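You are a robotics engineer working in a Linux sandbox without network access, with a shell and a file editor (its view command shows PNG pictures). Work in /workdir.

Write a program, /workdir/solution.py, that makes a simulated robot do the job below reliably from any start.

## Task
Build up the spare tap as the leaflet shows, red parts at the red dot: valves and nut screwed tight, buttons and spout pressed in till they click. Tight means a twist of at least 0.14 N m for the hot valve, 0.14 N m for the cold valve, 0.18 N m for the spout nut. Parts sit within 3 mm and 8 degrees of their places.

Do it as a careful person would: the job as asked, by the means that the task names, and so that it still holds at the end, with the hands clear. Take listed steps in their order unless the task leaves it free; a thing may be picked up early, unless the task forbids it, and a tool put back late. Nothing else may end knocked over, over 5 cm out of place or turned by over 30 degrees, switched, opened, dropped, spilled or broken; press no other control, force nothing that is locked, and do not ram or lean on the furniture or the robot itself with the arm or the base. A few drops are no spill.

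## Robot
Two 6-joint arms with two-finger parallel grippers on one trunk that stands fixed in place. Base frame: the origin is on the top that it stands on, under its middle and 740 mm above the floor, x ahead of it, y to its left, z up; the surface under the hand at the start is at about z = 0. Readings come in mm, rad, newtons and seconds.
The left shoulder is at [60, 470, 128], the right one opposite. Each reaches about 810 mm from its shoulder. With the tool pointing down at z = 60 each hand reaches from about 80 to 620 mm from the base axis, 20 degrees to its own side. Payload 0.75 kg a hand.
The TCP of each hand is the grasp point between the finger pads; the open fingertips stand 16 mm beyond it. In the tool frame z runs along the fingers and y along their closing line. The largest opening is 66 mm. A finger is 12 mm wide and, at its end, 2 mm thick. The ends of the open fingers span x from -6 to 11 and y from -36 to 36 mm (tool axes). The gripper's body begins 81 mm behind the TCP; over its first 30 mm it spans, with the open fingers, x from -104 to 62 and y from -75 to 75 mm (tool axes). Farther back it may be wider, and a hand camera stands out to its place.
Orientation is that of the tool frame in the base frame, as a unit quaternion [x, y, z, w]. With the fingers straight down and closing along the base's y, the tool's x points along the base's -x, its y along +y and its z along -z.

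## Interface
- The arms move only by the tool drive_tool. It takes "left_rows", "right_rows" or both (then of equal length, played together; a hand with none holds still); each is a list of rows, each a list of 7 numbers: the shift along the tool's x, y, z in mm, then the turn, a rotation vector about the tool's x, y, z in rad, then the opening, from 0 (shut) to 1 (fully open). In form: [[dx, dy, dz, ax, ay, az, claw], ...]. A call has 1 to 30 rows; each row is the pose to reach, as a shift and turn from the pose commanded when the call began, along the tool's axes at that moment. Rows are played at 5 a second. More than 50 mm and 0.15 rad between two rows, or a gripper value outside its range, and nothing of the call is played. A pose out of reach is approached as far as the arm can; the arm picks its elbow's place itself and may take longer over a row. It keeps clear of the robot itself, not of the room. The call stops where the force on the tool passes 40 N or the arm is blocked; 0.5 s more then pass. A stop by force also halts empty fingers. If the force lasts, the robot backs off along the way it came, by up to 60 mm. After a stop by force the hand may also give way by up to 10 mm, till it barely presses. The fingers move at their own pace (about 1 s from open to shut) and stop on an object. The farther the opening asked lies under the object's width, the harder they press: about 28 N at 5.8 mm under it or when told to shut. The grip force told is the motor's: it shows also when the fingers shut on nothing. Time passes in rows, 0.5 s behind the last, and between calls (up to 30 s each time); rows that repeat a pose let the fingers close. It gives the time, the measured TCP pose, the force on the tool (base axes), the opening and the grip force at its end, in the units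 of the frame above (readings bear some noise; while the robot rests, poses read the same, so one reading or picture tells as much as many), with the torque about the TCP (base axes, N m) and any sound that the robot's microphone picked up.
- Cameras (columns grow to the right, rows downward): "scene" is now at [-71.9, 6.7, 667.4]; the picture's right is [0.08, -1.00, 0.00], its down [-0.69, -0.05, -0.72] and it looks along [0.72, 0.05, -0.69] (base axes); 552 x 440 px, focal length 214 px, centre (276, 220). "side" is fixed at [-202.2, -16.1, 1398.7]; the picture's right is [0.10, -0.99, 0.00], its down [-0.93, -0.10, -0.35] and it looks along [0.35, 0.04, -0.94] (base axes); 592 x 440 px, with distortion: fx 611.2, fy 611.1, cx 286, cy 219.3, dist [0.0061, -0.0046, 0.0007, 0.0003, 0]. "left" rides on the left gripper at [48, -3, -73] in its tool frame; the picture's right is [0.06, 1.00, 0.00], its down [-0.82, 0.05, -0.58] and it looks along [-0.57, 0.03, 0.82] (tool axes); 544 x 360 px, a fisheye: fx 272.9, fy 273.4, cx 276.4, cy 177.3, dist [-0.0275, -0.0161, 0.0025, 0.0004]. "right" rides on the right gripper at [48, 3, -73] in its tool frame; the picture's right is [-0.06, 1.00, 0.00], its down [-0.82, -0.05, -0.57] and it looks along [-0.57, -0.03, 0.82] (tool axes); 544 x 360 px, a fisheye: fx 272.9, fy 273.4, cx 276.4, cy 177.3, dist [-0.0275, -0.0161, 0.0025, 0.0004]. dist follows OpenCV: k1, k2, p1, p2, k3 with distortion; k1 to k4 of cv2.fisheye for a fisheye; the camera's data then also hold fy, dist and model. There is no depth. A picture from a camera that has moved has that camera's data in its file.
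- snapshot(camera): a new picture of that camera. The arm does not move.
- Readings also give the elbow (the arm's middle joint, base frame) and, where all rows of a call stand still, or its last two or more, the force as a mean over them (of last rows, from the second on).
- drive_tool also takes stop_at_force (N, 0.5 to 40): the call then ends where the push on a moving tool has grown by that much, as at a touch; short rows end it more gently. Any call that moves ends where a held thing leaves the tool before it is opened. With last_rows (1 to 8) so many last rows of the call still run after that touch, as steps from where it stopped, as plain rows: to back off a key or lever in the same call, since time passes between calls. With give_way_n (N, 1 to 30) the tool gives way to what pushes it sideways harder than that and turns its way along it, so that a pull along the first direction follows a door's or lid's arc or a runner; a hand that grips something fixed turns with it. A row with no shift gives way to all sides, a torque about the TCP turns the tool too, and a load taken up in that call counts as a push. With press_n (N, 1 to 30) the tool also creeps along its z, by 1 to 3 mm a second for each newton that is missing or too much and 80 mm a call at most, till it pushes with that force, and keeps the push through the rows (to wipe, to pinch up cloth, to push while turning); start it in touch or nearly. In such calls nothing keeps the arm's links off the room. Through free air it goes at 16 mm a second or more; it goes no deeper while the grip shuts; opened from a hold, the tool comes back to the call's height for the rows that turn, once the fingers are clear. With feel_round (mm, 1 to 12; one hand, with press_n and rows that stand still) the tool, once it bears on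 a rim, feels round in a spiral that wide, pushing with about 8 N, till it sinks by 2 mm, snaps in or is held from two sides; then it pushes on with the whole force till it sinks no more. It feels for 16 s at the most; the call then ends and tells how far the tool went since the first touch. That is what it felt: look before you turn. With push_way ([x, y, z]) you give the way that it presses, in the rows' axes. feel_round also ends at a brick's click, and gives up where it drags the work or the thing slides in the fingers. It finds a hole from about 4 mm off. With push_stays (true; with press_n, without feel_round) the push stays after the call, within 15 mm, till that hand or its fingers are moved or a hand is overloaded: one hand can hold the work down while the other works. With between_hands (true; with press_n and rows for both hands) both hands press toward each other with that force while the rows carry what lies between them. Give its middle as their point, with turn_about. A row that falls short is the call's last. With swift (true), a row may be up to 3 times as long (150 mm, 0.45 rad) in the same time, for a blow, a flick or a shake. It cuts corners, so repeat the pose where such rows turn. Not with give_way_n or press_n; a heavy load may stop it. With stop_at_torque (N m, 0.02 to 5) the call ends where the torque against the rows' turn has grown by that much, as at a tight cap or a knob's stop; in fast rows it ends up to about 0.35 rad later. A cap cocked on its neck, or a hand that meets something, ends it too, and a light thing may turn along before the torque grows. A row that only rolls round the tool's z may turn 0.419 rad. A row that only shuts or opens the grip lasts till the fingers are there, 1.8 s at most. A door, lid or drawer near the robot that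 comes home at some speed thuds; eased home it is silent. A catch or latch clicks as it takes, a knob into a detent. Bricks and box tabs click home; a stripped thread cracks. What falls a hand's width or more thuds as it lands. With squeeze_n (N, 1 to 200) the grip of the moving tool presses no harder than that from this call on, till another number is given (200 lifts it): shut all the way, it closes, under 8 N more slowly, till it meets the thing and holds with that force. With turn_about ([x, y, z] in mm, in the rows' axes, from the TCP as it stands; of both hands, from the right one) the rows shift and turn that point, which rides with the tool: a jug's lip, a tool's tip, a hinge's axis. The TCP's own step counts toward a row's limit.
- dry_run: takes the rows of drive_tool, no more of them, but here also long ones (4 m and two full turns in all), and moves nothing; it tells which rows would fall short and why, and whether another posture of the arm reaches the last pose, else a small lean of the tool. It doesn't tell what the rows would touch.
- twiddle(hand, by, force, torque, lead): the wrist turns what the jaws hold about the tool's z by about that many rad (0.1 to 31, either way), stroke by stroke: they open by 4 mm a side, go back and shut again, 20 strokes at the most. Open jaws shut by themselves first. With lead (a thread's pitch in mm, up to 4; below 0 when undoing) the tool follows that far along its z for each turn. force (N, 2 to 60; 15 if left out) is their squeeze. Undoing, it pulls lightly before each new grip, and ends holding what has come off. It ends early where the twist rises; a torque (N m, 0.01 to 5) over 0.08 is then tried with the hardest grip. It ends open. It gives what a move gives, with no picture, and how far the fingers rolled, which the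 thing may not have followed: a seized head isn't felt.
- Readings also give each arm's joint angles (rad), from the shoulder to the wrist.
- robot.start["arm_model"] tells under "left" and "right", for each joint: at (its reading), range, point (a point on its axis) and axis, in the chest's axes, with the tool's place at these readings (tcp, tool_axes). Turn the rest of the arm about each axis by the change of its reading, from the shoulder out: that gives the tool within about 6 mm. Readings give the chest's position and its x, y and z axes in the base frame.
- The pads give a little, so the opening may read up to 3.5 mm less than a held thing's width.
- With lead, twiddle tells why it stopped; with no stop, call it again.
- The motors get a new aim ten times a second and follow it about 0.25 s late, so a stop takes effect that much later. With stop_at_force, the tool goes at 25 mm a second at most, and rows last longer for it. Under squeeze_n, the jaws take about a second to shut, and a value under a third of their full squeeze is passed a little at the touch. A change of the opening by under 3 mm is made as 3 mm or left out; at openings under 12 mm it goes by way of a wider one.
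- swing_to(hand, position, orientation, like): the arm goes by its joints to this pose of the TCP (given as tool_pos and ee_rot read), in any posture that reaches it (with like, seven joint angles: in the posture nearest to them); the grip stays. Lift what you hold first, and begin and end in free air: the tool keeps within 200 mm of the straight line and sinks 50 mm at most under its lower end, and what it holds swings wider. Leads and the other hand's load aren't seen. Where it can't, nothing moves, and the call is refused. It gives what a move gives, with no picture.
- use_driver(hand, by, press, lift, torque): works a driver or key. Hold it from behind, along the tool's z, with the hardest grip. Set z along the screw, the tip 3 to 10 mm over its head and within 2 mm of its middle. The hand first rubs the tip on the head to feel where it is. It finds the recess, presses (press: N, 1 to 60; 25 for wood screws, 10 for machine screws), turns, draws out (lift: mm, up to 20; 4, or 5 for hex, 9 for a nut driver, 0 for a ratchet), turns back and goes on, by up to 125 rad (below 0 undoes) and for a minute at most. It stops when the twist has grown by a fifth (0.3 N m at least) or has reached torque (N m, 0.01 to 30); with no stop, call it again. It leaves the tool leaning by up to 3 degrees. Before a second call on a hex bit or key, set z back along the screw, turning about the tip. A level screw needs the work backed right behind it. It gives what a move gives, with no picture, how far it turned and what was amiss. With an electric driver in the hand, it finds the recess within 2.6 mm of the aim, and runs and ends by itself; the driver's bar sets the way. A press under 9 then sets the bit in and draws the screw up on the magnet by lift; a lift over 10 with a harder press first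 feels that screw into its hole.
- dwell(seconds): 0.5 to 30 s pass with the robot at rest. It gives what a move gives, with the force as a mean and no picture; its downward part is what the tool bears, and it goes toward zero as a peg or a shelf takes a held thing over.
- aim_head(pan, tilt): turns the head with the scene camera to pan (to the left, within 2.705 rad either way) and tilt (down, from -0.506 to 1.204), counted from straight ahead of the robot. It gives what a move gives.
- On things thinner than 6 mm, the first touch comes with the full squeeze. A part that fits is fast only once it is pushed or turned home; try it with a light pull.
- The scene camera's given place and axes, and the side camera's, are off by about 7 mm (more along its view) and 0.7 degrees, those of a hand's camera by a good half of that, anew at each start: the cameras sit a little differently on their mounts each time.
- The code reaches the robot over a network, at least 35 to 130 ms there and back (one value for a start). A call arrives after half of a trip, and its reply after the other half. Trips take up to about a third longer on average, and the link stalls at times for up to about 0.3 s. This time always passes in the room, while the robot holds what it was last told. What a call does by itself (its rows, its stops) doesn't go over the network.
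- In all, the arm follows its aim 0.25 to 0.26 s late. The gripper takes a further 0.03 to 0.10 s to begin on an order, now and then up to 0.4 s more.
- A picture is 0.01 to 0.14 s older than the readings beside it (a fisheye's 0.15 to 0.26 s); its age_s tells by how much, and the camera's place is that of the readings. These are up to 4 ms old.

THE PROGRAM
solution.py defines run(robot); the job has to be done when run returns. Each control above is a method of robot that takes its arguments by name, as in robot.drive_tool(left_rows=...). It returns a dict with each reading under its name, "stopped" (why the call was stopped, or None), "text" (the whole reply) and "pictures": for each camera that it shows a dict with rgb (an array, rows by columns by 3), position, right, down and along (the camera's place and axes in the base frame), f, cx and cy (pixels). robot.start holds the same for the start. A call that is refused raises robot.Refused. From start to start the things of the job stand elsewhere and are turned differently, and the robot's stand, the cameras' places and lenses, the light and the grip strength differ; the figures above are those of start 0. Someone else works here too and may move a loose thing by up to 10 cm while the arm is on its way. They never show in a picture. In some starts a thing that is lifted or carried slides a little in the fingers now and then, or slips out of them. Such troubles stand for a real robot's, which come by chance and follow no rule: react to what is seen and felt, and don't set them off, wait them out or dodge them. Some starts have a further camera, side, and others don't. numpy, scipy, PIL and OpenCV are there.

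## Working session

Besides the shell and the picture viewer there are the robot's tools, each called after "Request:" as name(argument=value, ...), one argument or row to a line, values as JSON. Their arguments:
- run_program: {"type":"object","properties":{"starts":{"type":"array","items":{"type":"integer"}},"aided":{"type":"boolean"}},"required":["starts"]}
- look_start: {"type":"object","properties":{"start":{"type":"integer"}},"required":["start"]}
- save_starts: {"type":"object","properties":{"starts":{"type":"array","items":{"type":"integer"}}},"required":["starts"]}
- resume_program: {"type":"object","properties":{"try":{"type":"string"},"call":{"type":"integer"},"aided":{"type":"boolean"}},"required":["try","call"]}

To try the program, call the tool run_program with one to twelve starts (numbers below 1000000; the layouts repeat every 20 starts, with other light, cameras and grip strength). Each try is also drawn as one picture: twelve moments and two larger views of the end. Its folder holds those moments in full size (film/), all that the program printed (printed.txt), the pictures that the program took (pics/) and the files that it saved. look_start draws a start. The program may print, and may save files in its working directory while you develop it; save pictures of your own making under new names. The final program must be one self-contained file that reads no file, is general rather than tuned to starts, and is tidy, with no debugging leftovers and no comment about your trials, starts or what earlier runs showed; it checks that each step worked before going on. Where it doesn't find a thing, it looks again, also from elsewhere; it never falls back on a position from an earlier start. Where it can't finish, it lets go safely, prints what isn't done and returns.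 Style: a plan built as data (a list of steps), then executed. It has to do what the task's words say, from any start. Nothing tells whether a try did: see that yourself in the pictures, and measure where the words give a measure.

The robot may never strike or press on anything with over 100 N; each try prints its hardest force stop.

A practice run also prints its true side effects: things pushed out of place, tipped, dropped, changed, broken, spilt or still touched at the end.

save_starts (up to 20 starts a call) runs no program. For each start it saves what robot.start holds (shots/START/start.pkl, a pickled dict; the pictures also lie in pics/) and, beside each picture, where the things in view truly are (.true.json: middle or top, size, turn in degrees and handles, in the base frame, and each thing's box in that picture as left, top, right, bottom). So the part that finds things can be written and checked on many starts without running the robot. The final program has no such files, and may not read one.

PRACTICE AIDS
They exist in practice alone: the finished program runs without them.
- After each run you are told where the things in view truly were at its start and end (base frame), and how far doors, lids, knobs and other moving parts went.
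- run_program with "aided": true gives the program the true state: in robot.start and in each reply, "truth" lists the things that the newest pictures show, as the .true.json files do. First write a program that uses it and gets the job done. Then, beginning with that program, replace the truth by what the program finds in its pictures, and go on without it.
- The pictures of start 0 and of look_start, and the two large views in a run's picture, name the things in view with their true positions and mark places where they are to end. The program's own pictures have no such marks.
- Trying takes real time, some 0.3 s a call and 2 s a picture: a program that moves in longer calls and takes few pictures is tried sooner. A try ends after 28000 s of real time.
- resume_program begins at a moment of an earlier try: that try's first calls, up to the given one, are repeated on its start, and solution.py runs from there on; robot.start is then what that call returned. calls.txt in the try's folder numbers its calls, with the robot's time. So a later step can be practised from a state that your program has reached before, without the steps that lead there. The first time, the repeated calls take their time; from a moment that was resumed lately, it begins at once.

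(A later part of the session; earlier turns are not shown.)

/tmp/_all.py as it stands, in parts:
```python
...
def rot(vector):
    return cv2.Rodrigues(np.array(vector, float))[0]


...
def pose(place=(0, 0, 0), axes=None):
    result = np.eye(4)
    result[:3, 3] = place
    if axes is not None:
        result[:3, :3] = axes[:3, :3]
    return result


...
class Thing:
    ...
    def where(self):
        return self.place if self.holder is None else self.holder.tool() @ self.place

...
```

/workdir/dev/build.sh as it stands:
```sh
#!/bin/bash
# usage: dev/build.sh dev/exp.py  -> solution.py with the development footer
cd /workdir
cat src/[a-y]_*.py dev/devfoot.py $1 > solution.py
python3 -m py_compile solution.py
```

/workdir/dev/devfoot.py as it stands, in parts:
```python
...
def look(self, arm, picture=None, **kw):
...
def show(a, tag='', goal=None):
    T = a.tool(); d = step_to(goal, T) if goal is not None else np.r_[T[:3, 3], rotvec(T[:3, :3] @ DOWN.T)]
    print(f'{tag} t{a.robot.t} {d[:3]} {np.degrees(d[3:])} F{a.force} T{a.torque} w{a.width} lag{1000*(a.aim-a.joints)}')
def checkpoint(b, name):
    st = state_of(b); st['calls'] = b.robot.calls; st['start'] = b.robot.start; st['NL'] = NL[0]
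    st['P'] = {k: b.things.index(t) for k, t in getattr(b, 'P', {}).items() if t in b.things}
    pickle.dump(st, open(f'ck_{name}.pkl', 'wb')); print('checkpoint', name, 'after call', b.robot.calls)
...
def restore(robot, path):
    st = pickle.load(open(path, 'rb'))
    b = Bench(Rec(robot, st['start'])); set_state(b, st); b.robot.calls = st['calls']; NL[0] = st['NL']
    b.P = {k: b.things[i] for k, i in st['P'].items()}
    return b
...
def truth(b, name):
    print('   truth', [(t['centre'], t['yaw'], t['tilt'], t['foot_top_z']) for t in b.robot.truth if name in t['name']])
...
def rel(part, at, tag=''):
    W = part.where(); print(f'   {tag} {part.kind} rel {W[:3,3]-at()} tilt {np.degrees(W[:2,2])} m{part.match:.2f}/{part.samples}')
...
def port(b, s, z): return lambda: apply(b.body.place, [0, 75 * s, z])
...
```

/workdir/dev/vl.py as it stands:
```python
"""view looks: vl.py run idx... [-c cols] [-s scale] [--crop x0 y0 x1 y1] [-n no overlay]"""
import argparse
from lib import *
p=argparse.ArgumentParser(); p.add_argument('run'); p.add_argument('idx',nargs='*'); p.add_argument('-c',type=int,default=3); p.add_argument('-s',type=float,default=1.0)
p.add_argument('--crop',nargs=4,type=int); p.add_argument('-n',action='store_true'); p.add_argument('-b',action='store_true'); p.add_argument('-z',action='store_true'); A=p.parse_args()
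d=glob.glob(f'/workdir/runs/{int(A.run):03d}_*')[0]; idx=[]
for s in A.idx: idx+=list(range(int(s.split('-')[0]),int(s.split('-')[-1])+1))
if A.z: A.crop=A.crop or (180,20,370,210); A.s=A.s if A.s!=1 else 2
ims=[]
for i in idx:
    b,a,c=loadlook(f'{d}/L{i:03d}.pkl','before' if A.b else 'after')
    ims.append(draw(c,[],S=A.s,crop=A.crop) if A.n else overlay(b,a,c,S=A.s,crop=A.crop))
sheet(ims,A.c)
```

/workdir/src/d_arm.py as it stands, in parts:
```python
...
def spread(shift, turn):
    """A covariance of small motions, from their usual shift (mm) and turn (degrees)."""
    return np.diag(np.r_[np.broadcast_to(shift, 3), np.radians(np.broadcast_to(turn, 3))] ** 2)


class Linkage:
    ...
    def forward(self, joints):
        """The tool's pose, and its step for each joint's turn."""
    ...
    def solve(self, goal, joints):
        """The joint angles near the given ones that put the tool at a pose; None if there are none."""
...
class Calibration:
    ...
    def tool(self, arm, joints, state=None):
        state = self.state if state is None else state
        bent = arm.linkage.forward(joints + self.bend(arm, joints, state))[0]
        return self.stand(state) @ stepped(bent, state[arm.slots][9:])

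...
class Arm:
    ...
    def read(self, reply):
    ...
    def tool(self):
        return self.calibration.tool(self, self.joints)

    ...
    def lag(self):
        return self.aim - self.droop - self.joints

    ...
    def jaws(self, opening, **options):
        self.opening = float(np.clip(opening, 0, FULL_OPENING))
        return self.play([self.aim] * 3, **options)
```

Request:
run_program(
  starts=[0],
  aided=true,
)

```text
start 0: the program ran to its end; ended at 95 s after 96 calls; force stops 0; side effects: mx valve hot is still touched; picture: runs/012_start0/film.png
truly, at the start (base frame, mm): valve jumper middle [223.0, 140.0, 42.0], turned -90.0 degrees; fibre washer middle [223.0, 80.0, 35.0], turned -90.0 degrees; valve shroud middle [368.0, 145.0, 41.0], turned -90.0 degrees; cross head middle [338.0, 240.0, 33.0], turned -110.0 degrees; valve jumper middle [223.0, -180.0, 42.0], turned -90.0 degrees; fibre washer middle [223.0, -120.0, 35.0], turned -90.0 degrees; valve shroud middle [368.0, -185.0, 41.0], turned -90.0 degrees; cross head middle [338.0, -280.0, 33.0], turned -70.0 degrees; spout seal middle [223.0, 15.0, 36.0], turned -90.0 degrees; hot valve middle [298.0, 155.0, 60.0], turned -90.0 degrees; index button middle [253.0, 225.0, 30.0], turned -90.0 degrees; cold valve middle [298.0, -195.0, 60.0], turned -90.0 degrees; index button middle [253.0, -265.0, 30.0], turned -90.0 degrees; spout nut middle [223.0, -55.0, 33.0], turned -90.0 degrees; swan neck spout middle [425.0, -205.0, 117.0], turned 180.0 degrees; mixer body middle [350.0, -20.0, 56.0], turned -90.0 degrees
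truly, at the end (base frame, mm): valve jumper middle [322.0, 56.0, 78.0], turned -91.0 degrees; fibre washer middle [322.0, 55.0, 81.0], turned -93.0 degrees; valve shroud middle [368.0, 145.0, 41.0], turned -90.0 degrees; cross head middle [338.0, 240.0, 33.0], turned -110.0 degrees; valve jumper middle [223.0, -180.0, 42.0], turned -90.0 degrees; fibre washer middle [223.0, -120.0, 35.0], turned -90.0 degrees; valve shroud middle [368.0, -185.0, 41.0], turned -90.0 degrees; cross head middle [338.0, -280.0, 33.0], turned -70.0 degrees; spout seal middle [223.0, 15.0, 36.0], turned -90.0 degrees; hot valve middle [323.0, 55.0, 113.0], turned -91.0 degrees; index button middle [253.0, 225.0, 30.0], turned -90.0 degrees; cold valve middle [298.0, -195.0, 60.0], turned -90.0 degrees; index button middle [253.0, -265.0, 30.0], turned -90.0 degrees; spout nut middle [223.0, -55.0, 33.0], turned -90.0 degrees; swan neck spout middle [425.0, -205.0, 117.0], turned -180.0 degrees; mixer body middle [349.0, -20.0, 56.0], turned -90.0 degrees
6/116
lifted t82.0 [-14.59 176.46  73.31] [0.61 0.32 0.07] F[-0.4  0.  -2.8] T[-0.02 -0.07 -0.03] w19.7 lag[ -0.14 -14.12 -10.95   0.8    0.23  -1.27]
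   truth [([296.0, 156.0, 88.0], -90.0, 0, [53.0, 123.0])]
  look 30 left call 84 match 0.47 corr [ 0.84  0.09 -0.35] [ 0.01 -0.05 -0.13] tcp [ 14.09  75.4  144.73] cpu 0.3 | valve in hand [ 1.62 -0.21 43.82] tilt [0.19 0.31] m0.44/115
   trim 2 True miss [0.17 0.26 0.8 ] [ 0.03 -0.1  -0.01] F[0.5 0.  1.1]
  look 31 left call 88 match 0.47 corr [ 0.1   0.14 -0.13] [ 0.02 -0.04  0.05] tcp [ 11.99  75.02 117.77] cpu 0.3 | valve in hand [ 1.73 -0.21 43.9 ] tilt [0.2  0.32] m0.44/116
    valve rel [-0.23 -0.18 16.  ] tilt [0.05 0.02] m0.44/116
   truth [([323.0, 55.0, 132.0], -90.0, 0, [97.0, 167.0])]
checkpoint v after call 88
lower 10 t90.2 [ 11.98  74.98 112.2 ] [0.18 0.15 0.02] F[ 0.8 -1.3  1. ] T[ 0.07  0.07 -0.01] w19.7 lag[ 2.98  6.83  5.12  1.74 -2.16  2.17]
  look 32 left call 90 match 0.47 corr [-0.07  0.18  0.06] [ 0.01 -0.01  0.02] tcp [ 11.92  75.16 112.27] cpu 0.2 | valve in hand [ 1.68 -0.24 43.91] tilt [0.09 0.39] m0.44/115
    valve rel [-0.25 -0.14 10.49] tilt [0.05 0.2 ] m0.44/115
lower 3 t91.9 [ 12.12  75.31 106.49] [0.3  0.03 0.12] F[ 0.2 -0.3  1. ] T[0.09 0.07 0.  ] w19.7 lag[  2.44   4.35  14.17  -0.25 -12.77   0.07]
  look 33 left call 92 match 0.48 corr [-0.05 -0.04  0.1 ] [-0.05  0.02 -0.  ] tcp [ 12.07  75.26 106.58] cpu 0.2 | valve in hand [ 1.76 -0.25 43.9 ] tilt [-0.06  0.39] m0.44/115
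    valve rel [-0.14  0.    4.84] tilt [0.11 0.14] m0.44/115
lower -3 t93.7 [12.26 75.   98.59] [0.14 0.06 0.07] F[-0.6 -0.6 10.3] T[ 0.25  0.08 -0.03] w19.7 lag[  2.98   0.89  17.38  -4.2  -15.3    1.65]
  look 34 left call 94 match 0.47 corr [0.1  0.23 0.01] [ 0.04 -0.04 -0.  ] tcp [12.36 75.23 98.6 ] cpu 0.2 | valve in hand [ 1.68 -0.18 43.93] tilt [-0.05  0.25] m0.43/116
    valve rel [ 0.17 -0.01 -3.16] tilt [0.06 0.08] m0.43/116
lower -6 t95.0 [12.05 75.2  98.64] [ 0.05 -0.21  0.05] F[-0.7  1.2  8.4] T[ 0.13  0.12 -0.02] w19.7 lag[  2.     4.47  19.23  -1.92 -18.8    0.09]
  look 35 left call 96 match 0.47 corr [ 0.04 -0.01 -0.03] [-0.02 -0.01  0.  ] tcp [12.08 75.19 98.61] cpu 0.2 | valve in hand [ 1.61 -0.09 43.93] tilt [0.11 0.13] m0.39/116
    valve rel [ 0.19 -0.07 -3.14] tilt [-0.32  0.09] m0.39/116
   truth [([323.0, 55.0, 113.0], -91.0, 1, [78.0, 148.0])]
   truth [([322.0, 55.0, 81.0], -93.0, 1, [80.0, 83.0]), ([223.0, -120.0, 35.0], -90.0, 0, [34.0, 37.0])]
checkpoint v2 after call 96
```

```bash
cd /workdir && cat > dev/p.sh <<'EOF'
#!/bin/bash
# print the output of the newest (or given) run, compactly
d=$(ls -d /workdir/runs/${1:-}* | tail -1); echo $d
sed 's/  */ /g; s/\[ /[/g; s/ \]/]/g' $d/printed.txt | cut -c1-${W:-330}
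EOF
chmod +x dev/p.sh; dev/p.sh | sed 's/corr.*tcp/tcp/; s/cpu [0-9.]*//'
```

```text
/workdir/runs/012_start0
 look 0 left call 1 match 0.44 tcp [20.02 131.86 229.06] 
 look 1 right call 2 match 0.44 tcp [26.22 -94.69 227.14] 
 look 2 right call 4 match 0.43 tcp [-129.77 -300. 218.08] 
 look 3 left call 6 match 0.50 tcp [-88.08 156.05 87.26] 
 look 4 left call 8 match 0.50 tcp [-87.82 158.53 55.15] 
 trim 0 True miss [0.8 0.53 -0.18] [-0.03 0.23 0.25] F[-0.1 -1.2 1.]
 look 5 left call 10 match 0.50 tcp [-87.08 160.02 41.91] 
at grip t11.3 [-0.6 -0.14 0.09] [0.02 -0.21 -0.18] F[-0.1 -1.2 1.] T[0.1 0.04 -0.02] w29.9 lag[-8.18 10.45 8.57 7.59 -2.94 -6.57]
shut t13.2 [-0.68 0.36 -0.51] [0.02 -0.21 -0.07] F[1.2 -1.5 1.1] T[0.07 0.04 -0.07] w6.5 lag[-7.76 10.89 5.65 7.53 -0.44 -8.05]
 grip force 27.4
 look 6 left call 12 match 0.50 tcp [-87.2 160.5 41.22]  | jumper in hand [2.88 -0.19 41.28] tilt [-0.64 0.14] m0.50/73
 look 7 left call 14 match 0.51 tcp [-88.15 162.93 69.27]  | jumper in hand [2.98 -0.25 41.31] tilt [-0.72 0.32] m0.54/73
lifted t14.9 [-88.15 162.93 69.27] [0.05 -0.26 -0.01] F[-0.1 0.5 -1.] T[-0.1 0. 0.] w6.5 lag[-3.61 -6.69 -16.66 4.97 9.05 -5.6]
 look 8 left call 16 match 0.48 tcp [13.4 77.93 123.73]  | jumper in hand [2.76 -0.25 41.35] tilt [-0.43 0.22] m0.49/73
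 trim 3 True miss [0.03 0.01 0.03] [-0.08 -0.07 0.12] F[-2.8 3.4 -1.5]
 look 9 left call 21 match 0.48 tcp [13.19 75.61 102.21]  | jumper in hand [2.7 -0.27 41.37] tilt [-0.23 0.15] m0.49/73
 jumper rel [0.6 0.71 2.83] tilt [-0.16 -0.19] m0.49/73
lower -5 t23.8 [13.54 75.01 95.86] [-0.01 -0.61 -0.21] F[0.7 0.3 1.3] T[0.08 0.06 0.] w6.5 lag[2.28 6. 10.23 5.36 -5.64 -0.66]
 look 10 left call 23 match 0.48 tcp [13.67 74.93 95.91]  | jumper in hand [2.53 -0.24 41.33] tilt [0.08 0.12] m0.50/73
 jumper rel [1.49 -0.3 -3.39] tilt [-0.7 0.16] m0.50/73
lower -14 t25.7 [11.01 75.12 84.8] [-0.28 -0.49 -0.13] F[1.4 -0.6 0.7] T[0.09 0. 0.02] w6.5 lag[0.16 7.32 4.46 3.85 -1.14 -3.31]
 look 11 left call 25 match 0.48 tcp [11.03 75.13 84.79]  | jumper in hand [2.6 -0.26 41.42] tilt [0.18 0.2] m0.42/35
 jumper rel [-1.36 -0.3 -14.57] tilt [-0.68 0.49] m0.42/35
lower -21 t27.4 [12.13 75.71 77.06] [0.4 0.2 0.07] F[-2. 3.5 -0.1] T[-0.02 -0.04 -0.02] w6.5 lag[-4.75 11.55 -11.19 4.66 4.11 -2.36]
 look 12 left call 27 match 0.49 tcp [12.21 75.95 77.18]  | jumper in hand [2.6 -0.27 41.45] tilt [-0.01 0.03] m0.40/33
 jumper rel [-0.76 1.03 -22.13] tilt [0.2 -0.36] m0.40/33
 look 13 left call 29 match 0.48 tcp [12.27 75.93 77.09] 
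 look 14 left call 32 match 0.47 tcp [12.84 76.77 96.3] 
 jumper rel [-0.53 0.72 -22.43] tilt [0.09 -0.21] m0.37/58
 truth [([322.0, 56.0, 78.0], -90.0, 0, [60.0, 95.0]), ([223.0, -180.0, 42.0], -90.0, 0, [24.0, 59.0])]
 look 15 left call 34 match 0.48 tcp [-86.7 99.96 70.63] 
 look 16 left call 36 match 0.45 tcp [-85.5 100.78 37.7] 
 trim 0 True miss [-0.91 -0.19 0.38] [0.16 0.22 0.19] F[0.2 -0.4 1.4]
 look 17 left call 38 match 0.48 tcp [-85.59 100.7 24.92] 
at grip t38.2 [0.96 0.52 -0.41] [-0.17 -0.2 -0.13] F[0.2 -0.4 1.4] T[0.08 0.01 0.] w44.5 lag[1.19 13.77 -0.53 6.73 3.8 3.18]
shut t40.1 [0.89 1.14 -2.47] [0.17 0.03 0.21] F[0.4 0.1 2.3] T[0.01 -0.03 0.01] w27.9 lag[2.26 8.29 0.49 5.17 1.23 -0.99]
 grip force 27.8
 look 18 left call 40 match 0.45 tcp [-85.69 101.25 22.86]  | washer in hand [4.07 -0.05 12.95] tilt [-0.62 0.38] m0.47/153
 look 19 left call 42 match 0.44 tcp [-86.05 101.23 49.36]  | washer in hand [4.18 0.04 13.17] tilt [-1.6 0.46] m0.50/153
lifted t42.0 [-86.05 101.23 49.36] [0.65 0.19 0.24] F[0.3 -0.8 -1.6] T[-0.04 -0.05 -0.02] w27.9 lag[0.3 -18.6 -7.77 4.81 2.98 -2.98]
 look 20 left call 44 match 0.47 tcp [14.93 76.29 99.74]  | washer in hand [4.29 0.1 13.29] tilt [-1.46 0.5] m0.48/153
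 trim 10 False miss [-0.92 -0.97 -0.6] [-0.29 0.1 -0.62] F[0.8 2.3 3.3]
 look 21 left call 56 match 0.48 tcp [15.13 75.98 74.15]  | washer in hand [4.26 0. 13.34] tilt [-0.71 0.28] m0.46/153
 washer rel [0.91 1.38 2.77] tilt [-0.91 -0.5] m0.46/153
 trim 10 False miss [-0.58 -1.11 -0.22] [0.03 -0.23 0.14] F[0.7 -0.7 5.]
 look 22 left call 67 match 0.47 tcp [15.17 75.51 74.24]  | washer in hand [4.22 -0.02 13.34] tilt [-0.29 0.13] m0.45/152
 washer rel [0.78 0.59 3.] tilt [-0.13 -0.13] m0.45/152
 truth [([324.0, 56.0, 86.0], -91.0, 0, [85.0, 87.0]), ([223.0, -120.0, 35.0], -90.0, 0, [34.0, 37.0])]
checkpoint w after call 67
 look 23 left call 69 match 0.45 tcp [15.38 76.63 74.36] 
 look 24 left call 72 match 0.47 tcp [15.51 76.62 94.66] 
 washer rel [-2.21 -0.19 2.13] tilt [2.54 1.36] m0.40/145
 truth [([323.0, 55.0, 81.0], -93.0, 0, [80.0, 83.0]), ([223.0, -120.0, 35.0], -90.0, 0, [34.0, 37.0])]
checkpoint w2 after call 72
 look 25 left call 74 match 0.48 tcp [-14.89 174.22 101.41] 
 look 26 left call 76 match 0.51 tcp [-14. 175.05 58.25] 
 trim 0 True miss [-0.84 0.29 -0.99] [0.09 0.09 -0.13] F[0.6 0. 0.8]
 look 27 left call 78 match 0.51 tcp [-12.9 175. 46.51] 
at grip t78.4 [0.93 -0.09 1.06] [-0.11 -0.11 0.14] F[0.6 0. 0.8] T[0.04 0.06 0.05] w39.8 lag[1.79 11.24 5.33 -1.4 -1.69 0.41]
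shut t80.3 [0.74 0.21 -0.37] [0.11 0.01 0.26] F[1.5 -1.3 4.8] T[0.12 0.11 0.01] w19.7 lag[1.49 7.64 5.34 -0.57 -2.46 -2.21]
 grip force 27.5
 look 28 left call 80 match 0.52 tcp [-13.13 175.28 45.01]  | valve in hand [1.77 -0.07 43.85] tilt [0.05 0.1] m0.47/115
 look 29 left call 82 match 0.50 tcp [-14.59 176.46 73.31]  | valve in hand [1.85 -0.16 43.84] tilt [-0.02 0.31] m0.46/116
lifted t82.0 [-14.59 176.46 73.31] [0.61 0.32 0.07] F[-0.4 0. -2.8] T[-0.02 -0.07 -0.03] w19.7 lag[-0.14 -14.12 -10.95 0.8 0.23 -1.27]
 truth [([296.0, 156.0, 88.0], -90.0, 0, [53.0, 123.0])]
 look 30 left call 84 match 0.47 tcp [14.09 75.4 144.73]  | valve in hand [1.62 -0.21 43.82] tilt [0.19 0.31] m0.44/115
 trim 2 True miss [0.17 0.26 0.8] [0.03 -0.1 -0.01] F[0.5 0. 1.1]
 look 31 left call 88 match 0.47 tcp [11.99 75.02 117.77]  | valve in hand [1.73 -0.21 43.9] tilt [0.2 0.32] m0.44/116
 valve rel [-0.23 -0.18 16.] tilt [0.05 0.02] m0.44/116
 truth [([323.0, 55.0, 132.0], -90.0, 0, [97.0, 167.0])]
checkpoint v after call 88
lower 10 t90.2 [11.98 74.98 112.2] [0.18 0.15 0.02] F[0.8 -1.3 1.] T[0.07 0.07 -0.01] w19.7 lag[2.98 6.83 5.12 1.74 -2.16 2.17]
 look 32 left call 90 match 0.47 tcp [11.92 75.16 112.27]  | valve in hand [1.68 -0.24 43.91] tilt [0.09 0.39] m0.44/115
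 valve rel [-0.25 -0.14 10.49] tilt [0.05 0.2] m0.44/115
lower 3 t91.9 [12.12 75.31 106.49] [0.3 0.03 0.12] F[0.2 -0.3 1.] T[0.09 0.07 0.] w19.7 lag[2.44 4.35 14.17 -0.25 -12.77 0.07]
 look 33 left call 92 match 0.48 tcp [12.07 75.26 106.58]  | valve in hand [1.76 -0.25 43.9] tilt [-0.06 0.39] m0.44/115
 valve rel [-0.14 0. 4.84] tilt [0.11 0.14] m0.44/115
lower -3 t93.7 [12.26 75. 98.59] [0.14 0.06 0.07] F[-0.6 -0.6 10.3] T[0.25 0.08 -0.03] w19.7 lag[2.98 0.89 17.38 -4.2 -15.3 1.65]
 look 34 left call 94 match 0.47 tcp [12.36 75.23 98.6]  | valve in hand [1.68 -0.18 43.93] tilt [-0.05 0.25] m0.43/116
 valve rel [0.17 -0.01 -3.16] tilt [0.06 0.08] m0.43/116
lower -6 t95.0 [12.05 75.2 98.64] [0.05 -0.21 0.05] F[-0.7 1.2 8.4] T[0.13 0.12 -0.02] w19.7 lag[2. 4.47 19.23 -1.92 -18.8 0.09]
 look 35 left call 96 match 0.47 tcp [12.08 75.19 98.61]  | valve in hand [1.61 -0.09 43.93] tilt [0.11 0.13] m0.39/116
 valve rel [0.19 -0.07 -3.14] tilt [-0.32 0.09] m0.39/116
 truth [([323.0, 55.0, 113.0], -91.0, 1, [78.0, 148.0])]
 truth [([322.0, 55.0, 81.0], -93.0, 1, [80.0, 83.0]), ([223.0, -120.0, 35.0], -90.0, 0, [34.0, 37.0])]
checkpoint v2 after call 96
```

```bash
cd /workdir && cat > dev/x5.py <<'EOF'
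def experiment(robot):
    b = restore(robot, '/workdir/runs/012_start0/ck_v2.pkl')
    a = L = b.arms['left']; part = b.P['valve', 'left']; at = port(b, 1, 58)
    part.place = part.where(); part.holder = None
    for k in range(6):
        r = a.read(b.robot.twiddle(hand='left', by=6.3, force=20, torque=0.2, lead=1.5)); a.aim = a.joints; a.opening = a.width
        print({k: v for k, v in r.items() if k.startswith('left') or k=='stopped'}); show(a, 'twiddled'); truth(b, 'hot'); truth(b, 'body')
        part.doubt = spread([0.3,0.3,1.5],[0.5,0.5,25]); b.look(a); rel(part, at)
        if r['stopped']: break
EOF
dev/build.sh dev/x5.py
```

```text
(no output)
```

Request:
resume_program(
  try="runs/012_start0",
  call=96,
  aided=true,
)

```text
start 0: the program ran to its end; ended at 207 s after 6 calls; force stops 0; side effects: none; picture: runs/013_start0/film.png
truly, at the start (base frame, mm): valve jumper middle [223.0, 140.0, 42.0], turned -90.0 degrees; fibre washer middle [223.0, 80.0, 35.0], turned -90.0 degrees; valve shroud middle [368.0, 145.0, 41.0], turned -90.0 degrees; cross head middle [338.0, 240.0, 33.0], turned -110.0 degrees; valve jumper middle [223.0, -180.0, 42.0], turned -90.0 degrees; fibre washer middle [223.0, -120.0, 35.0], turned -90.0 degrees; valve shroud middle [368.0, -185.0, 41.0], turned -90.0 degrees; cross head middle [338.0, -280.0, 33.0], turned -70.0 degrees; spout seal middle [223.0, 15.0, 36.0], turned -90.0 degrees; hot valve middle [298.0, 155.0, 60.0], turned -90.0 degrees; index button middle [253.0, 225.0, 30.0], turned -90.0 degrees; cold valve middle [298.0, -195.0, 60.0], turned -90.0 degrees; index button middle [253.0, -265.0, 30.0], turned -90.0 degrees; spout nut middle [223.0, -55.0, 33.0], turned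 -90.0 degrees; swan neck spout middle [425.0, -205.0, 117.0], turned 180.0 degrees; mixer body middle [350.0, -20.0, 56.0], turned -90.0 degrees
truly, at the end (base frame, mm): valve jumper middle [322.0, 56.0, 78.0], turned -91.0 degrees; fibre washer middle [323.0, 55.0, 81.0], turned -96.0 degrees; valve shroud middle [368.0, 145.0, 41.0], turned -90.0 degrees; cross head middle [338.0, 240.0, 33.0], turned -110.0 degrees; valve jumper middle [223.0, -180.0, 42.0], turned -90.0 degrees; fibre washer middle [223.0, -120.0, 35.0], turned -90.0 degrees; valve shroud middle [368.0, -185.0, 41.0], turned -90.0 degrees; cross head middle [338.0, -280.0, 33.0], turned -70.0 degrees; spout seal middle [223.0, 15.0, 36.0], turned -90.0 degrees; hot valve middle [323.0, 55.0, 108.0], turned 62.0 degrees; index button middle [253.0, 225.0, 30.0], turned -90.0 degrees; cold valve middle [298.0, -195.0, 60.0], turned -90.0 degrees; index button middle [253.0, -265.0, 30.0], turned -90.0 degrees; spout nut middle [223.0, -55.0, 33.0], turned -90.0 degrees; swan neck spout middle [425.0, -205.0, 117.0], turned -180.0 degrees; mixer body middle [349.0, -20.0, 56.0], turned -90.0 degrees
[1.69, -2.24, 0.82], 'left_ft_torque': [0.07, 0.0, -0.04], 'left_grip_width': 32.6, 'left_gripper_force': 0.0, 'left_joint angles': [0.986, 0.503, 0.0, 1.216, 0.024, 1.454, -2.072], 'left_elbow': [168.1, 306.0, 361.9]}
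twiddled t126.9 [10.76 74.71 93.88] [   0.95    0.71 -178.7 ] F[ 2.1 -2.9  0.3] T[ 0.07  0.   -0.04] w32.6 lag[0. 0. 0. 0. 0. 0.]
   truth [([323.0, 55.0, 111.0], -88.0, 0, [76.0, 146.0])]
   truth [([349.0, -19.0, 56.0], -90.0, 0, [24.0, 88.0])]
  look 36 left call 98 match 0.44 corr [-2.37 -0.28  0.11] [-0.06  0.29 -0.02] tcp [ 8.39 74.43 93.99] cpu 0.2
    valve rel [ 0.54 -0.23 -3.34] tilt [-0.82  0.04] m0.42/165
   [99 twiddle] fingers rolled: 6.301 | strokes: 3 ['fingers rolled', 'strokes']
{'stopped': None, 'left_tool_pos': [325.0, 62.4, 108.0], 'left_ee_rot': [0.999, 0.044, -0.016, -0.012], 'left_ft_force': [2.2, -1.6, 0.9], 'left_mean force': [1.4, -2.01, 1.06], 'left_ft_torque': [0.06, 0.05, 0.02], 'left_grip_width': 56.4, 'left_gripper_force': 0.0, 'left_joint angles': [0.988, 0.51, 0.0, 1.239, 0.014, 1.429, -2.068], 'left_elbow': [168.8, 304.0, 361.0]}
twiddled t159.6 [ 8.97 75.55 83.39] [   0.85    1.51 -178.66] F[ 2.2 -1.6  0.9] T[0.06 0.05 0.02] w56.4 lag[0. 0. 0. 0. 0. 0.]
   truth [([323.0, 55.0, 110.0], -88.0, 0, [75.0, 145.0])]
   truth [([349.0, -20.0, 56.0], -90.0, 0, [24.0, 88.0])]
  look 37 left call 100 match 0.46 corr [-0.17 -0.1   0.23] [-0.02  0.12 -0.03] tcp [ 8.8  75.45 83.62] cpu 0.2
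    valve rel [ 0.74 -0.12 -5.58] tilt [-0.91 -0.11] m0.44/181
   [101 twiddle] fingers rolled: 3.962 | strokes: 4 | stopped: the twist at the wrist rose to the torque asked for ['fingers rolled', 'strokes']
{'stopped': 'the twist at the wrist rose to the torque asked for', 'left_tool_pos': [326.0, 62.7, 97.0], 'left_ee_rot': [-0.314, 0.949, 0.014, -0.014], 'left_ft_force': [-0.4, 0.0, -0.3], 'left_mean force': [-0.27, 0.32, -0.07], 'left_ft_torque': [-0.06, -0.06, 0.02], 'left_grip_width': 57.5, 'left_gripper_force': 0.1, 'left_joint angles': [0.984, 0.517, 0.0, 1.265, 0.021, 1.393, 1.618], 'left_elbow': [171.2, 303.9, 360.1]}
twiddled t207.3 [11.19 75.78 72.41] [ 0.58 -0.67 32.84] F[-0.4  0.  -0.3] T[-0.06 -0.06  0.02] w57.5 lag[0. 0. 0. 0. 0. 0.]
   truth [([323.0, 55.0, 108.0], 62.0, 0, [73.0, 143.0])]
   truth [([349.0, -20.0, 56.0], -90.0, 0, [24.0, 88.0])]
  look 38 left call 102 match 0.46 corr [0.98 0.91 0.11] [ 0.07 -0.06 -0.02] tcp [12.17 76.69 72.53] cpu 0.3
    valve rel [ 0.42  0.19 -7.55] tilt [-0.98 -0.17] m0.41/184
```

```bash
cd /workdir && W=900 dev/p.sh | sed 's/corr.*tcp/tcp/; s/cpu [0-9.]*//'
```

```text
/workdir/runs/013_start0
 [97 twiddle] fingers rolled: 6.301 | strokes: 5 ['fingers rolled', 'strokes']
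{'stopped': None, 'left_tool_pos': [324.6, 61.2, 118.6], 'left_ee_rot': [0.999, 0.043, -0.018, -0.007], 'left_ft_force': [2.1, -2.9, 0.3], 'left_mean force': [1.69, -2.24, 0.82], 'left_ft_torque': [0.07, 0.0, -0.04], 'left_grip_width': 32.6, 'left_gripper_force': 0.0, 'left_joint angles': [0.986, 0.503, 0.0, 1.216, 0.024, 1.454, -2.072], 'left_elbow': [168.1, 306.0, 361.9]}
twiddled t126.9 [10.76 74.71 93.88] [0.95 0.71 -178.7] F[2.1 -2.9 0.3] T[0.07 0. -0.04] w32.6 lag[0. 0. 0. 0. 0. 0.]
 truth [([323.0, 55.0, 111.0], -88.0, 0, [76.0, 146.0])]
 truth [([349.0, -19.0, 56.0], -90.0, 0, [24.0, 88.0])]
 look 36 left call 98 match 0.44 tcp [8.39 74.43 93.99] 
 valve rel [0.54 -0.23 -3.34] tilt [-0.82 0.04] m0.42/165
 [99 twiddle] fingers rolled: 6.301 | strokes: 3 ['fingers rolled', 'strokes']
{'stopped': None, 'left_tool_pos': [325.0, 62.4, 108.0], 'left_ee_rot': [0.999, 0.044, -0.016, -0.012], 'left_ft_force': [2.2, -1.6, 0.9], 'left_mean force': [1.4, -2.01, 1.06], 'left_ft_torque': [0.06, 0.05, 0.02], 'left_grip_width': 56.4, 'left_gripper_force': 0.0, 'left_joint angles': [0.988, 0.51, 0.0, 1.239, 0.014, 1.429, -2.068], 'left_elbow': [168.8, 304.0, 361.0]}
twiddled t159.6 [8.97 75.55 83.39] [0.85 1.51 -178.66] F[2.2 -1.6 0.9] T[0.06 0.05 0.02] w56.4 lag[0. 0. 0. 0. 0. 0.]
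 truth [([323.0, 55.0, 110.0], -88.0, 0, [75.0, 145.0])]
 truth [([349.0, -20.0, 56.0], -90.0, 0, [24.0, 88.0])]
 look 37 left call 100 match 0.46 tcp [8.8 75.45 83.62] 
 valve rel [0.74 -0.12 -5.58] tilt [-0.91 -0.11] m0.44/181
 [101 twiddle] fingers rolled: 3.962 | strokes: 4 | stopped: the twist at the wrist rose to the torque asked for ['fingers rolled', 'strokes']
{'stopped': 'the twist at the wrist rose to the torque asked for', 'left_tool_pos': [326.0, 62.7, 97.0], 'left_ee_rot': [-0.314, 0.949, 0.014, -0.014], 'left_ft_force': [-0.4, 0.0, -0.3], 'left_mean force': [-0.27, 0.32, -0.07], 'left_ft_torque': [-0.06, -0.06, 0.02], 'left_grip_width': 57.5, 'left_gripper_force': 0.1, 'left_joint angles': [0.984, 0.517, 0.0, 1.265, 0.021, 1.393, 1.618], 'left_elbow': [171.2, 303.9, 360.1]}
twiddled t207.3 [11.19 75.78 72.41] [0.58 -0.67 32.84] F[-0.4 0. -0.3] T[-0.06 -0.06 0.02] w57.5 lag[0. 0. 0. 0. 0. 0.]
 truth [([323.0, 55.0, 108.0], 62.0, 0, [73.0, 143.0])]
 truth [([349.0, -20.0, 56.0], -90.0, 0, [24.0, 88.0])]
 look 38 left call 102 match 0.46 tcp [12.17 76.69 72.53] 
 valve rel [0.42 0.19 -7.55] tilt [-0.98 -0.17] m0.41/184
```

```bash
cd /workdir/dev && export OMP_NUM_THREADS=1 OPENBLAS_NUM_THREADS=1 && python3 vl.py 13 36-38 -c 3 -s 1.0 && ls ../runs/013_start0/film; cat ../runs/013_start0/calls.txt | tail -8 | cut -c1-300
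```

```text
00_0s.png
01_13s.png
02_19s.png
03_32s.png
04_44s.png
05_56s.png
06_62s.png
07_73s.png
08_85s.png
09_127s.png
10_160s.png
11_207s.png
95 95.0 s drive_tool
96 95.0 s snapshot
97 126.9 s twiddle
98 127.0 s snapshot
99 159.6 s twiddle
100 159.7 s snapshot
101 207.3 s twiddle
102 207.4 s snapshot
```

View /workdir/v/a.png

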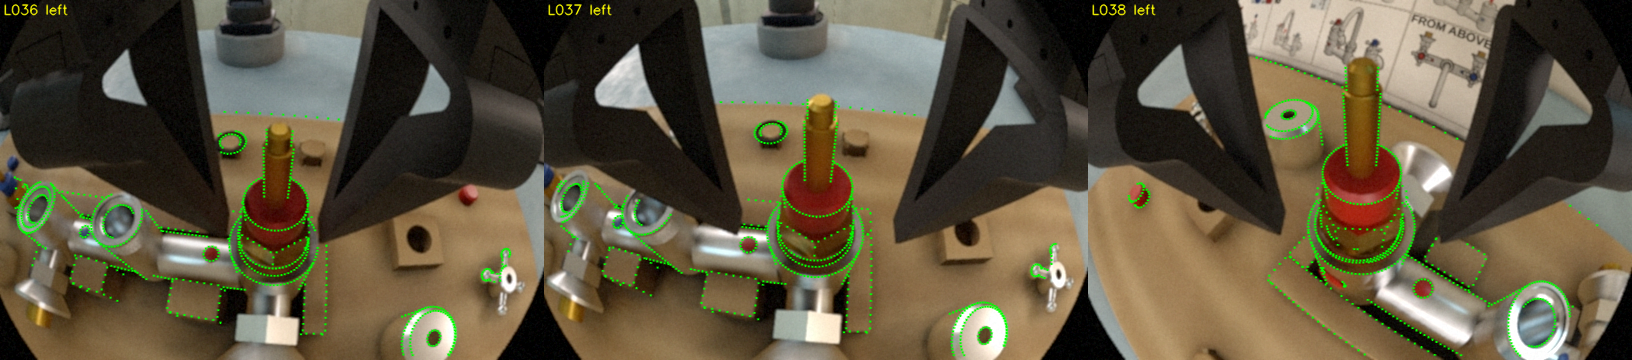

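View /workdir/runs/013_start0/film.png

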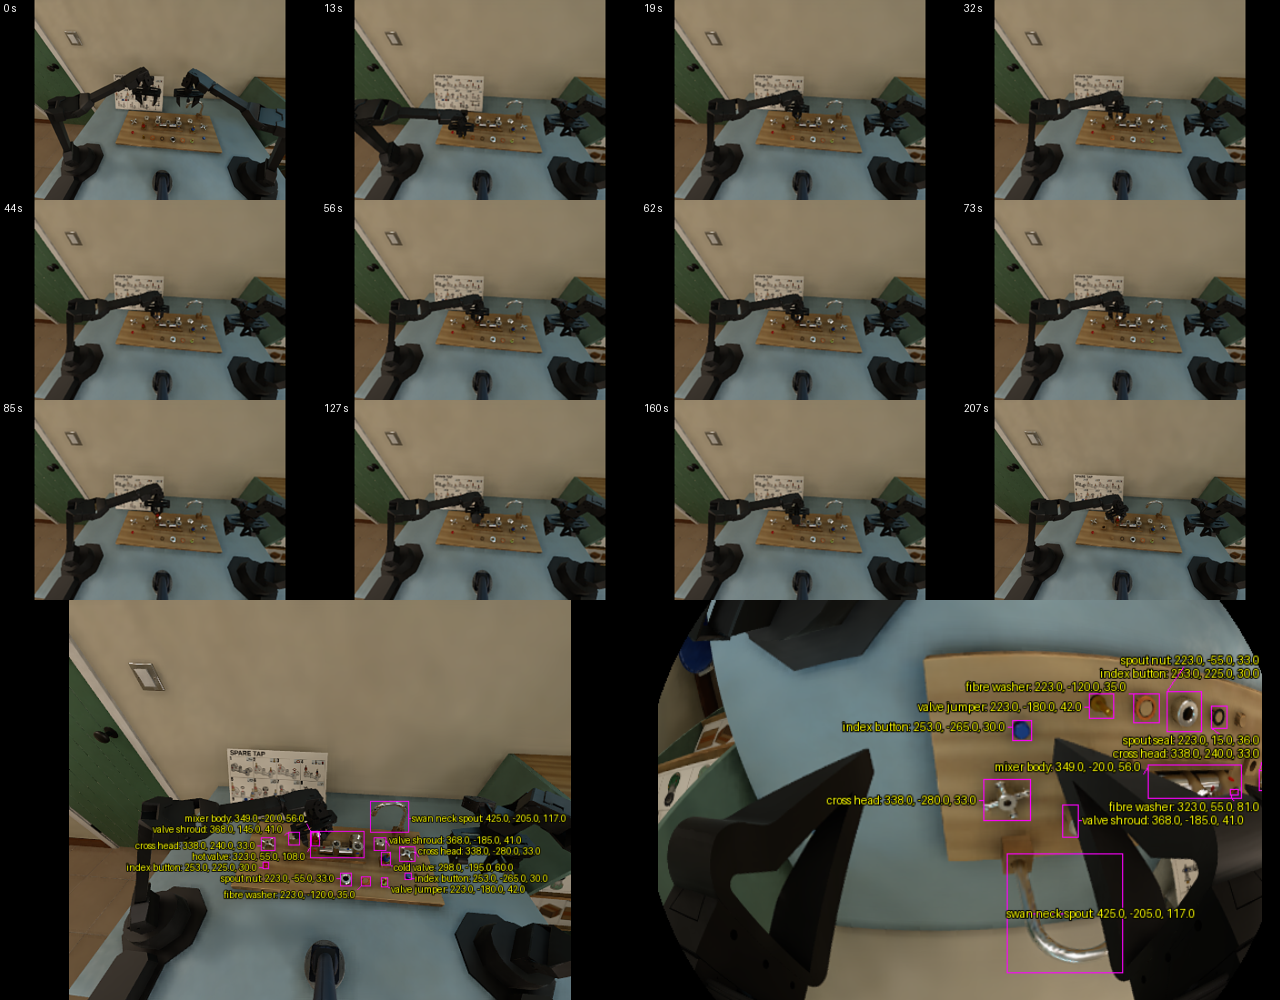

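```bash
cd /workdir && cat > dev/x5.py <<'EOF'
def roll(a, angle, sink=0, rate=0.3, rest=1, **kw):
    n = int(np.ceil(abs(angle)/rate))
    rows = [[0,0,sink*k/n,0,0,angle*k/n,a.opening/66] for k in range(1,n+1)]
    rows += rows[-1:]*rest
    r = a.read(a.robot.drive_tool(**{a.side+'_rows': rows}, **kw))
    a.aim = a.joints if r['stopped'] else a.linkage.solve(a.linkage.forward(a.aim)[0] @ pose([0,0,sink], rot(Z*angle)), a.joints)
    return r
def experiment(robot):
    b = restore(robot, '/workdir/runs/012_start0/ck_v2.pkl')
    a = L = b.arms['left']; part = b.P['valve', 'left']; at = port(b, 1, 58)
    part.place = part.where(); part.holder = None
    def rep(tag):
        v = [t for t in b.robot.truth if t['name']=='hot valve'][0]
        print(tag, f'tcp {a.tool()[:3,3]} q6 {np.degrees(a.joints[5]):.1f} lag {1000*a.lag()} F {a.force} T {a.torque} w {a.width}', v['centre'], v['yaw'], v['tilt'])
    def look():
        part.doubt = spread([0.3,0.3,1.5],[0.5,0.5,25]); b.look(a); rel(part, at)
    roll(a, 1.2, 0.4); look(); rep('first')
    for k in range(9):
        a.jaws(30); roll(a, -2.4); look(); rep('back')
        a.jaws(0); rep('shut')
        for i in range(4):
            r = roll(a, 0.6, 0.6/6.283*2, rate=0.15, stop_at_torque=0.12)
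            rep('fwd')
            if r['stopped']: break
        look(); rep('end')
        if r['stopped']: break
    checkpoint(b, 'v3')
    for i in range(10):
        roll(a, 0.04); look(); rep('tight')
        if abs(a.torque[2]) > 0.45: break
EOF
dev/build.sh dev/x5.py
```

```text
(no output)
```

Request:
resume_program(
  try="runs/012_start0",
  call=96,
  aided=true,
)

```text
start 0: the program ran to its end; ended at 219 s after 103 calls; force stops 0; side effects: mx valve hot is still touched; picture: runs/014_start0/film.png
truly, at the start (base frame, mm): valve jumper middle [223.0, 140.0, 42.0], turned -90.0 degrees; fibre washer middle [223.0, 80.0, 35.0], turned -90.0 degrees; valve shroud middle [368.0, 145.0, 41.0], turned -90.0 degrees; cross head middle [338.0, 240.0, 33.0], turned -110.0 degrees; valve jumper middle [223.0, -180.0, 42.0], turned -90.0 degrees; fibre washer middle [223.0, -120.0, 35.0], turned -90.0 degrees; valve shroud middle [368.0, -185.0, 41.0], turned -90.0 degrees; cross head middle [338.0, -280.0, 33.0], turned -70.0 degrees; spout seal middle [223.0, 15.0, 36.0], turned -90.0 degrees; hot valve middle [298.0, 155.0, 60.0], turned -90.0 degrees; index button middle [253.0, 225.0, 30.0], turned -90.0 degrees; cold valve middle [298.0, -195.0, 60.0], turned -90.0 degrees; index button middle [253.0, -265.0, 30.0], turned -90.0 degrees; spout nut middle [223.0, -55.0, 33.0], turned -90.0 degrees; swan neck spout middle [425.0, -205.0, 117.0], turned 180.0 degrees; mixer body middle [350.0, -20.0, 56.0], turned -90.0 degrees
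truly, at the end (base frame, mm): fibre washer middle [323.0, 55.0, 81.0], turned -95.0 degrees; valve shroud middle [368.0, 145.0, 41.0], turned -90.0 degrees; cross head middle [338.0, 240.0, 33.0], turned -110.0 degrees; valve jumper middle [223.0, -180.0, 42.0], turned -90.0 degrees; fibre washer middle [223.0, -120.0, 35.0], turned -90.0 degrees; valve shroud middle [368.0, -185.0, 41.0], turned -90.0 degrees; cross head middle [338.0, -280.0, 33.0], turned -70.0 degrees; spout seal middle [223.0, 15.0, 36.0], turned -90.0 degrees; hot valve middle [323.0, 55.0, 107.0], turned 84.0 degrees; index button middle [253.0, 225.0, 30.0], turned -90.0 degrees; cold valve middle [298.0, -195.0, 60.0], turned -90.0 degrees; index button middle [253.0, -265.0, 30.0], turned -90.0 degrees; spout nut middle [223.0, -55.0, 33.0], turned -90.0 degrees; swan neck spout middle [424.0, -205.0, 117.0], turned -180.0 degrees; mixer body middle [350.0, -20.0, 56.0], turned -90.0 degrees; mixer board middle [313.0, -20.0, 30.0], turned -90.0 degrees
43/155
tight tcp [10.25 74.56 84.68] q6 -15.4 lag [  0.57   0.56   2.49   2.13  -0.3  -10.93] F [0.9 0.2 0.5] T [-0.04  0.02  0.02] w 26.9 [323.0, 55.0, 107.0] 101.0 0
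  look 58 left call 187 match 0.43 corr [-0.02 -0.03 -0.01] [0.01 0.04 0.04] tcp [10.23 74.54 84.68] cpu 0.2
    valve rel [-0.24  0.08 -9.33] tilt [ 0.13 -0.05] m0.42/159
tight tcp [10.23 74.54 84.68] q6 -17.7 lag [  0.02   1.51   0.94   3.48   1.59 -10.04] F [ 0.   1.2 -0.5] T [-0.03  0.    0.01] w 26.9 [323.0, 55.0, 107.0] 98.0 0
  look 59 left call 189 match 0.43 corr [-0.05  0.01 -0.03] [ 0.01  0.02 -0.01] tcp [10.18 74.57 84.63] cpu 0.2
    valve rel [-0.16  0.12 -9.27] tilt [ 0.11 -0.03] m0.43/159
tight tcp [10.18 74.57 84.63] q6 -20.2 lag [ 0.52  1.53  0.89  2.25  1.63 -6.55] F [-0.1 -0.6 -0.3] T [ 0.   -0.01  0.03] w 26.9 [323.0, 55.0, 107.0] 96.0 0
  look 60 left call 191 match 0.43 corr [ 0.12 -0.04  0.06] [-0.04  0.01  0.01] tcp [10.2  74.55 84.67] cpu 0.2
    valve rel [ 0.    0.2  -9.24] tilt [ 0.07 -0.08] m0.42/157
tight tcp [10.2  74.55 84.67] q6 -22.3 lag [ 0.37 -0.12  3.57  2.22 -1.89 -9.89] F [-0.4  1.8 -0.1] T [-0.07 -0.06  0.03] w 26.9 [323.0, 55.0, 107.0] 94.0 0
  look 61 left call 193 match 0.43 corr [-0.1  -0.05  0.01] [-0.02  0.01 -0.03] tcp [10.21 74.62 84.57] cpu 0.2
    valve rel [ 0.05  0.28 -9.05] tilt [ 0.1  -0.02] m0.41/161
tight tcp [10.21 74.62 84.57] q6 -24.6 lag [  1.17  -0.09   3.15   0.96  -1.53 -10.44] F [ 0.5 -0.5  0.1] T [ 0.01 -0.03  0.05] w 26.9 [323.0, 55.0, 107.0] 91.0 0
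  look 62 left call 195 match 0.42 corr [-0.09 -0.02 -0.01] [-0.    0.02  0.  ] tcp [10.13 74.62 84.58] cpu 0.3
    valve rel [-0.07  0.33 -8.75] tilt [ 0.04 -0.01] m0.40/161
tight tcp [10.13 74.62 84.58] q6 -26.9 lag [ 0.67  0.9   1.56  2.17  0.42 -9.89] F [ 0.4 -1.5  0.6] T [-0.04  0.    0.02] w 26.9 [323.0, 55.0, 107.0] 89.0 0
  look 63 left call 197 match 0.43 corr [-0.05 -0.04 -0.  ] [-0.02  0.01 -0.01] tcp [10.08 74.59 84.57] cpu 0.2
    valve rel [-0.22  0.43 -8.49] tilt [0.14 0.05] m0.41/161
tight tcp [10.08 74.59 84.57] q6 -29.0 lag [  0.43   0.46   2.28   2.77  -0.44 -12.05] F [ 0.4 -0.4 -0.2] T [ 0.05 -0.03 -0.01] w 26.9 [323.0, 55.0, 107.0] 87.0 0
  look 64 left call 199 match 0.44 corr [0.03 0.08 0.03] [-0.01  0.02  0.01] tcp [10.12 74.6  84.59] cpu 0.2
    valve rel [ 0.04  0.58 -8.79] tilt [0.26 0.04] m0.42/161
tight tcp [10.12 74.6  84.59] q6 -31.8 lag [ 0.8  -0.05  3.11  1.59 -1.05 -3.42] F [-0.1 -0.2 -0.5] T [-0.01 -0.03  0.03] w 26.9 [323.0, 55.0, 107.0] 84.0 0
```

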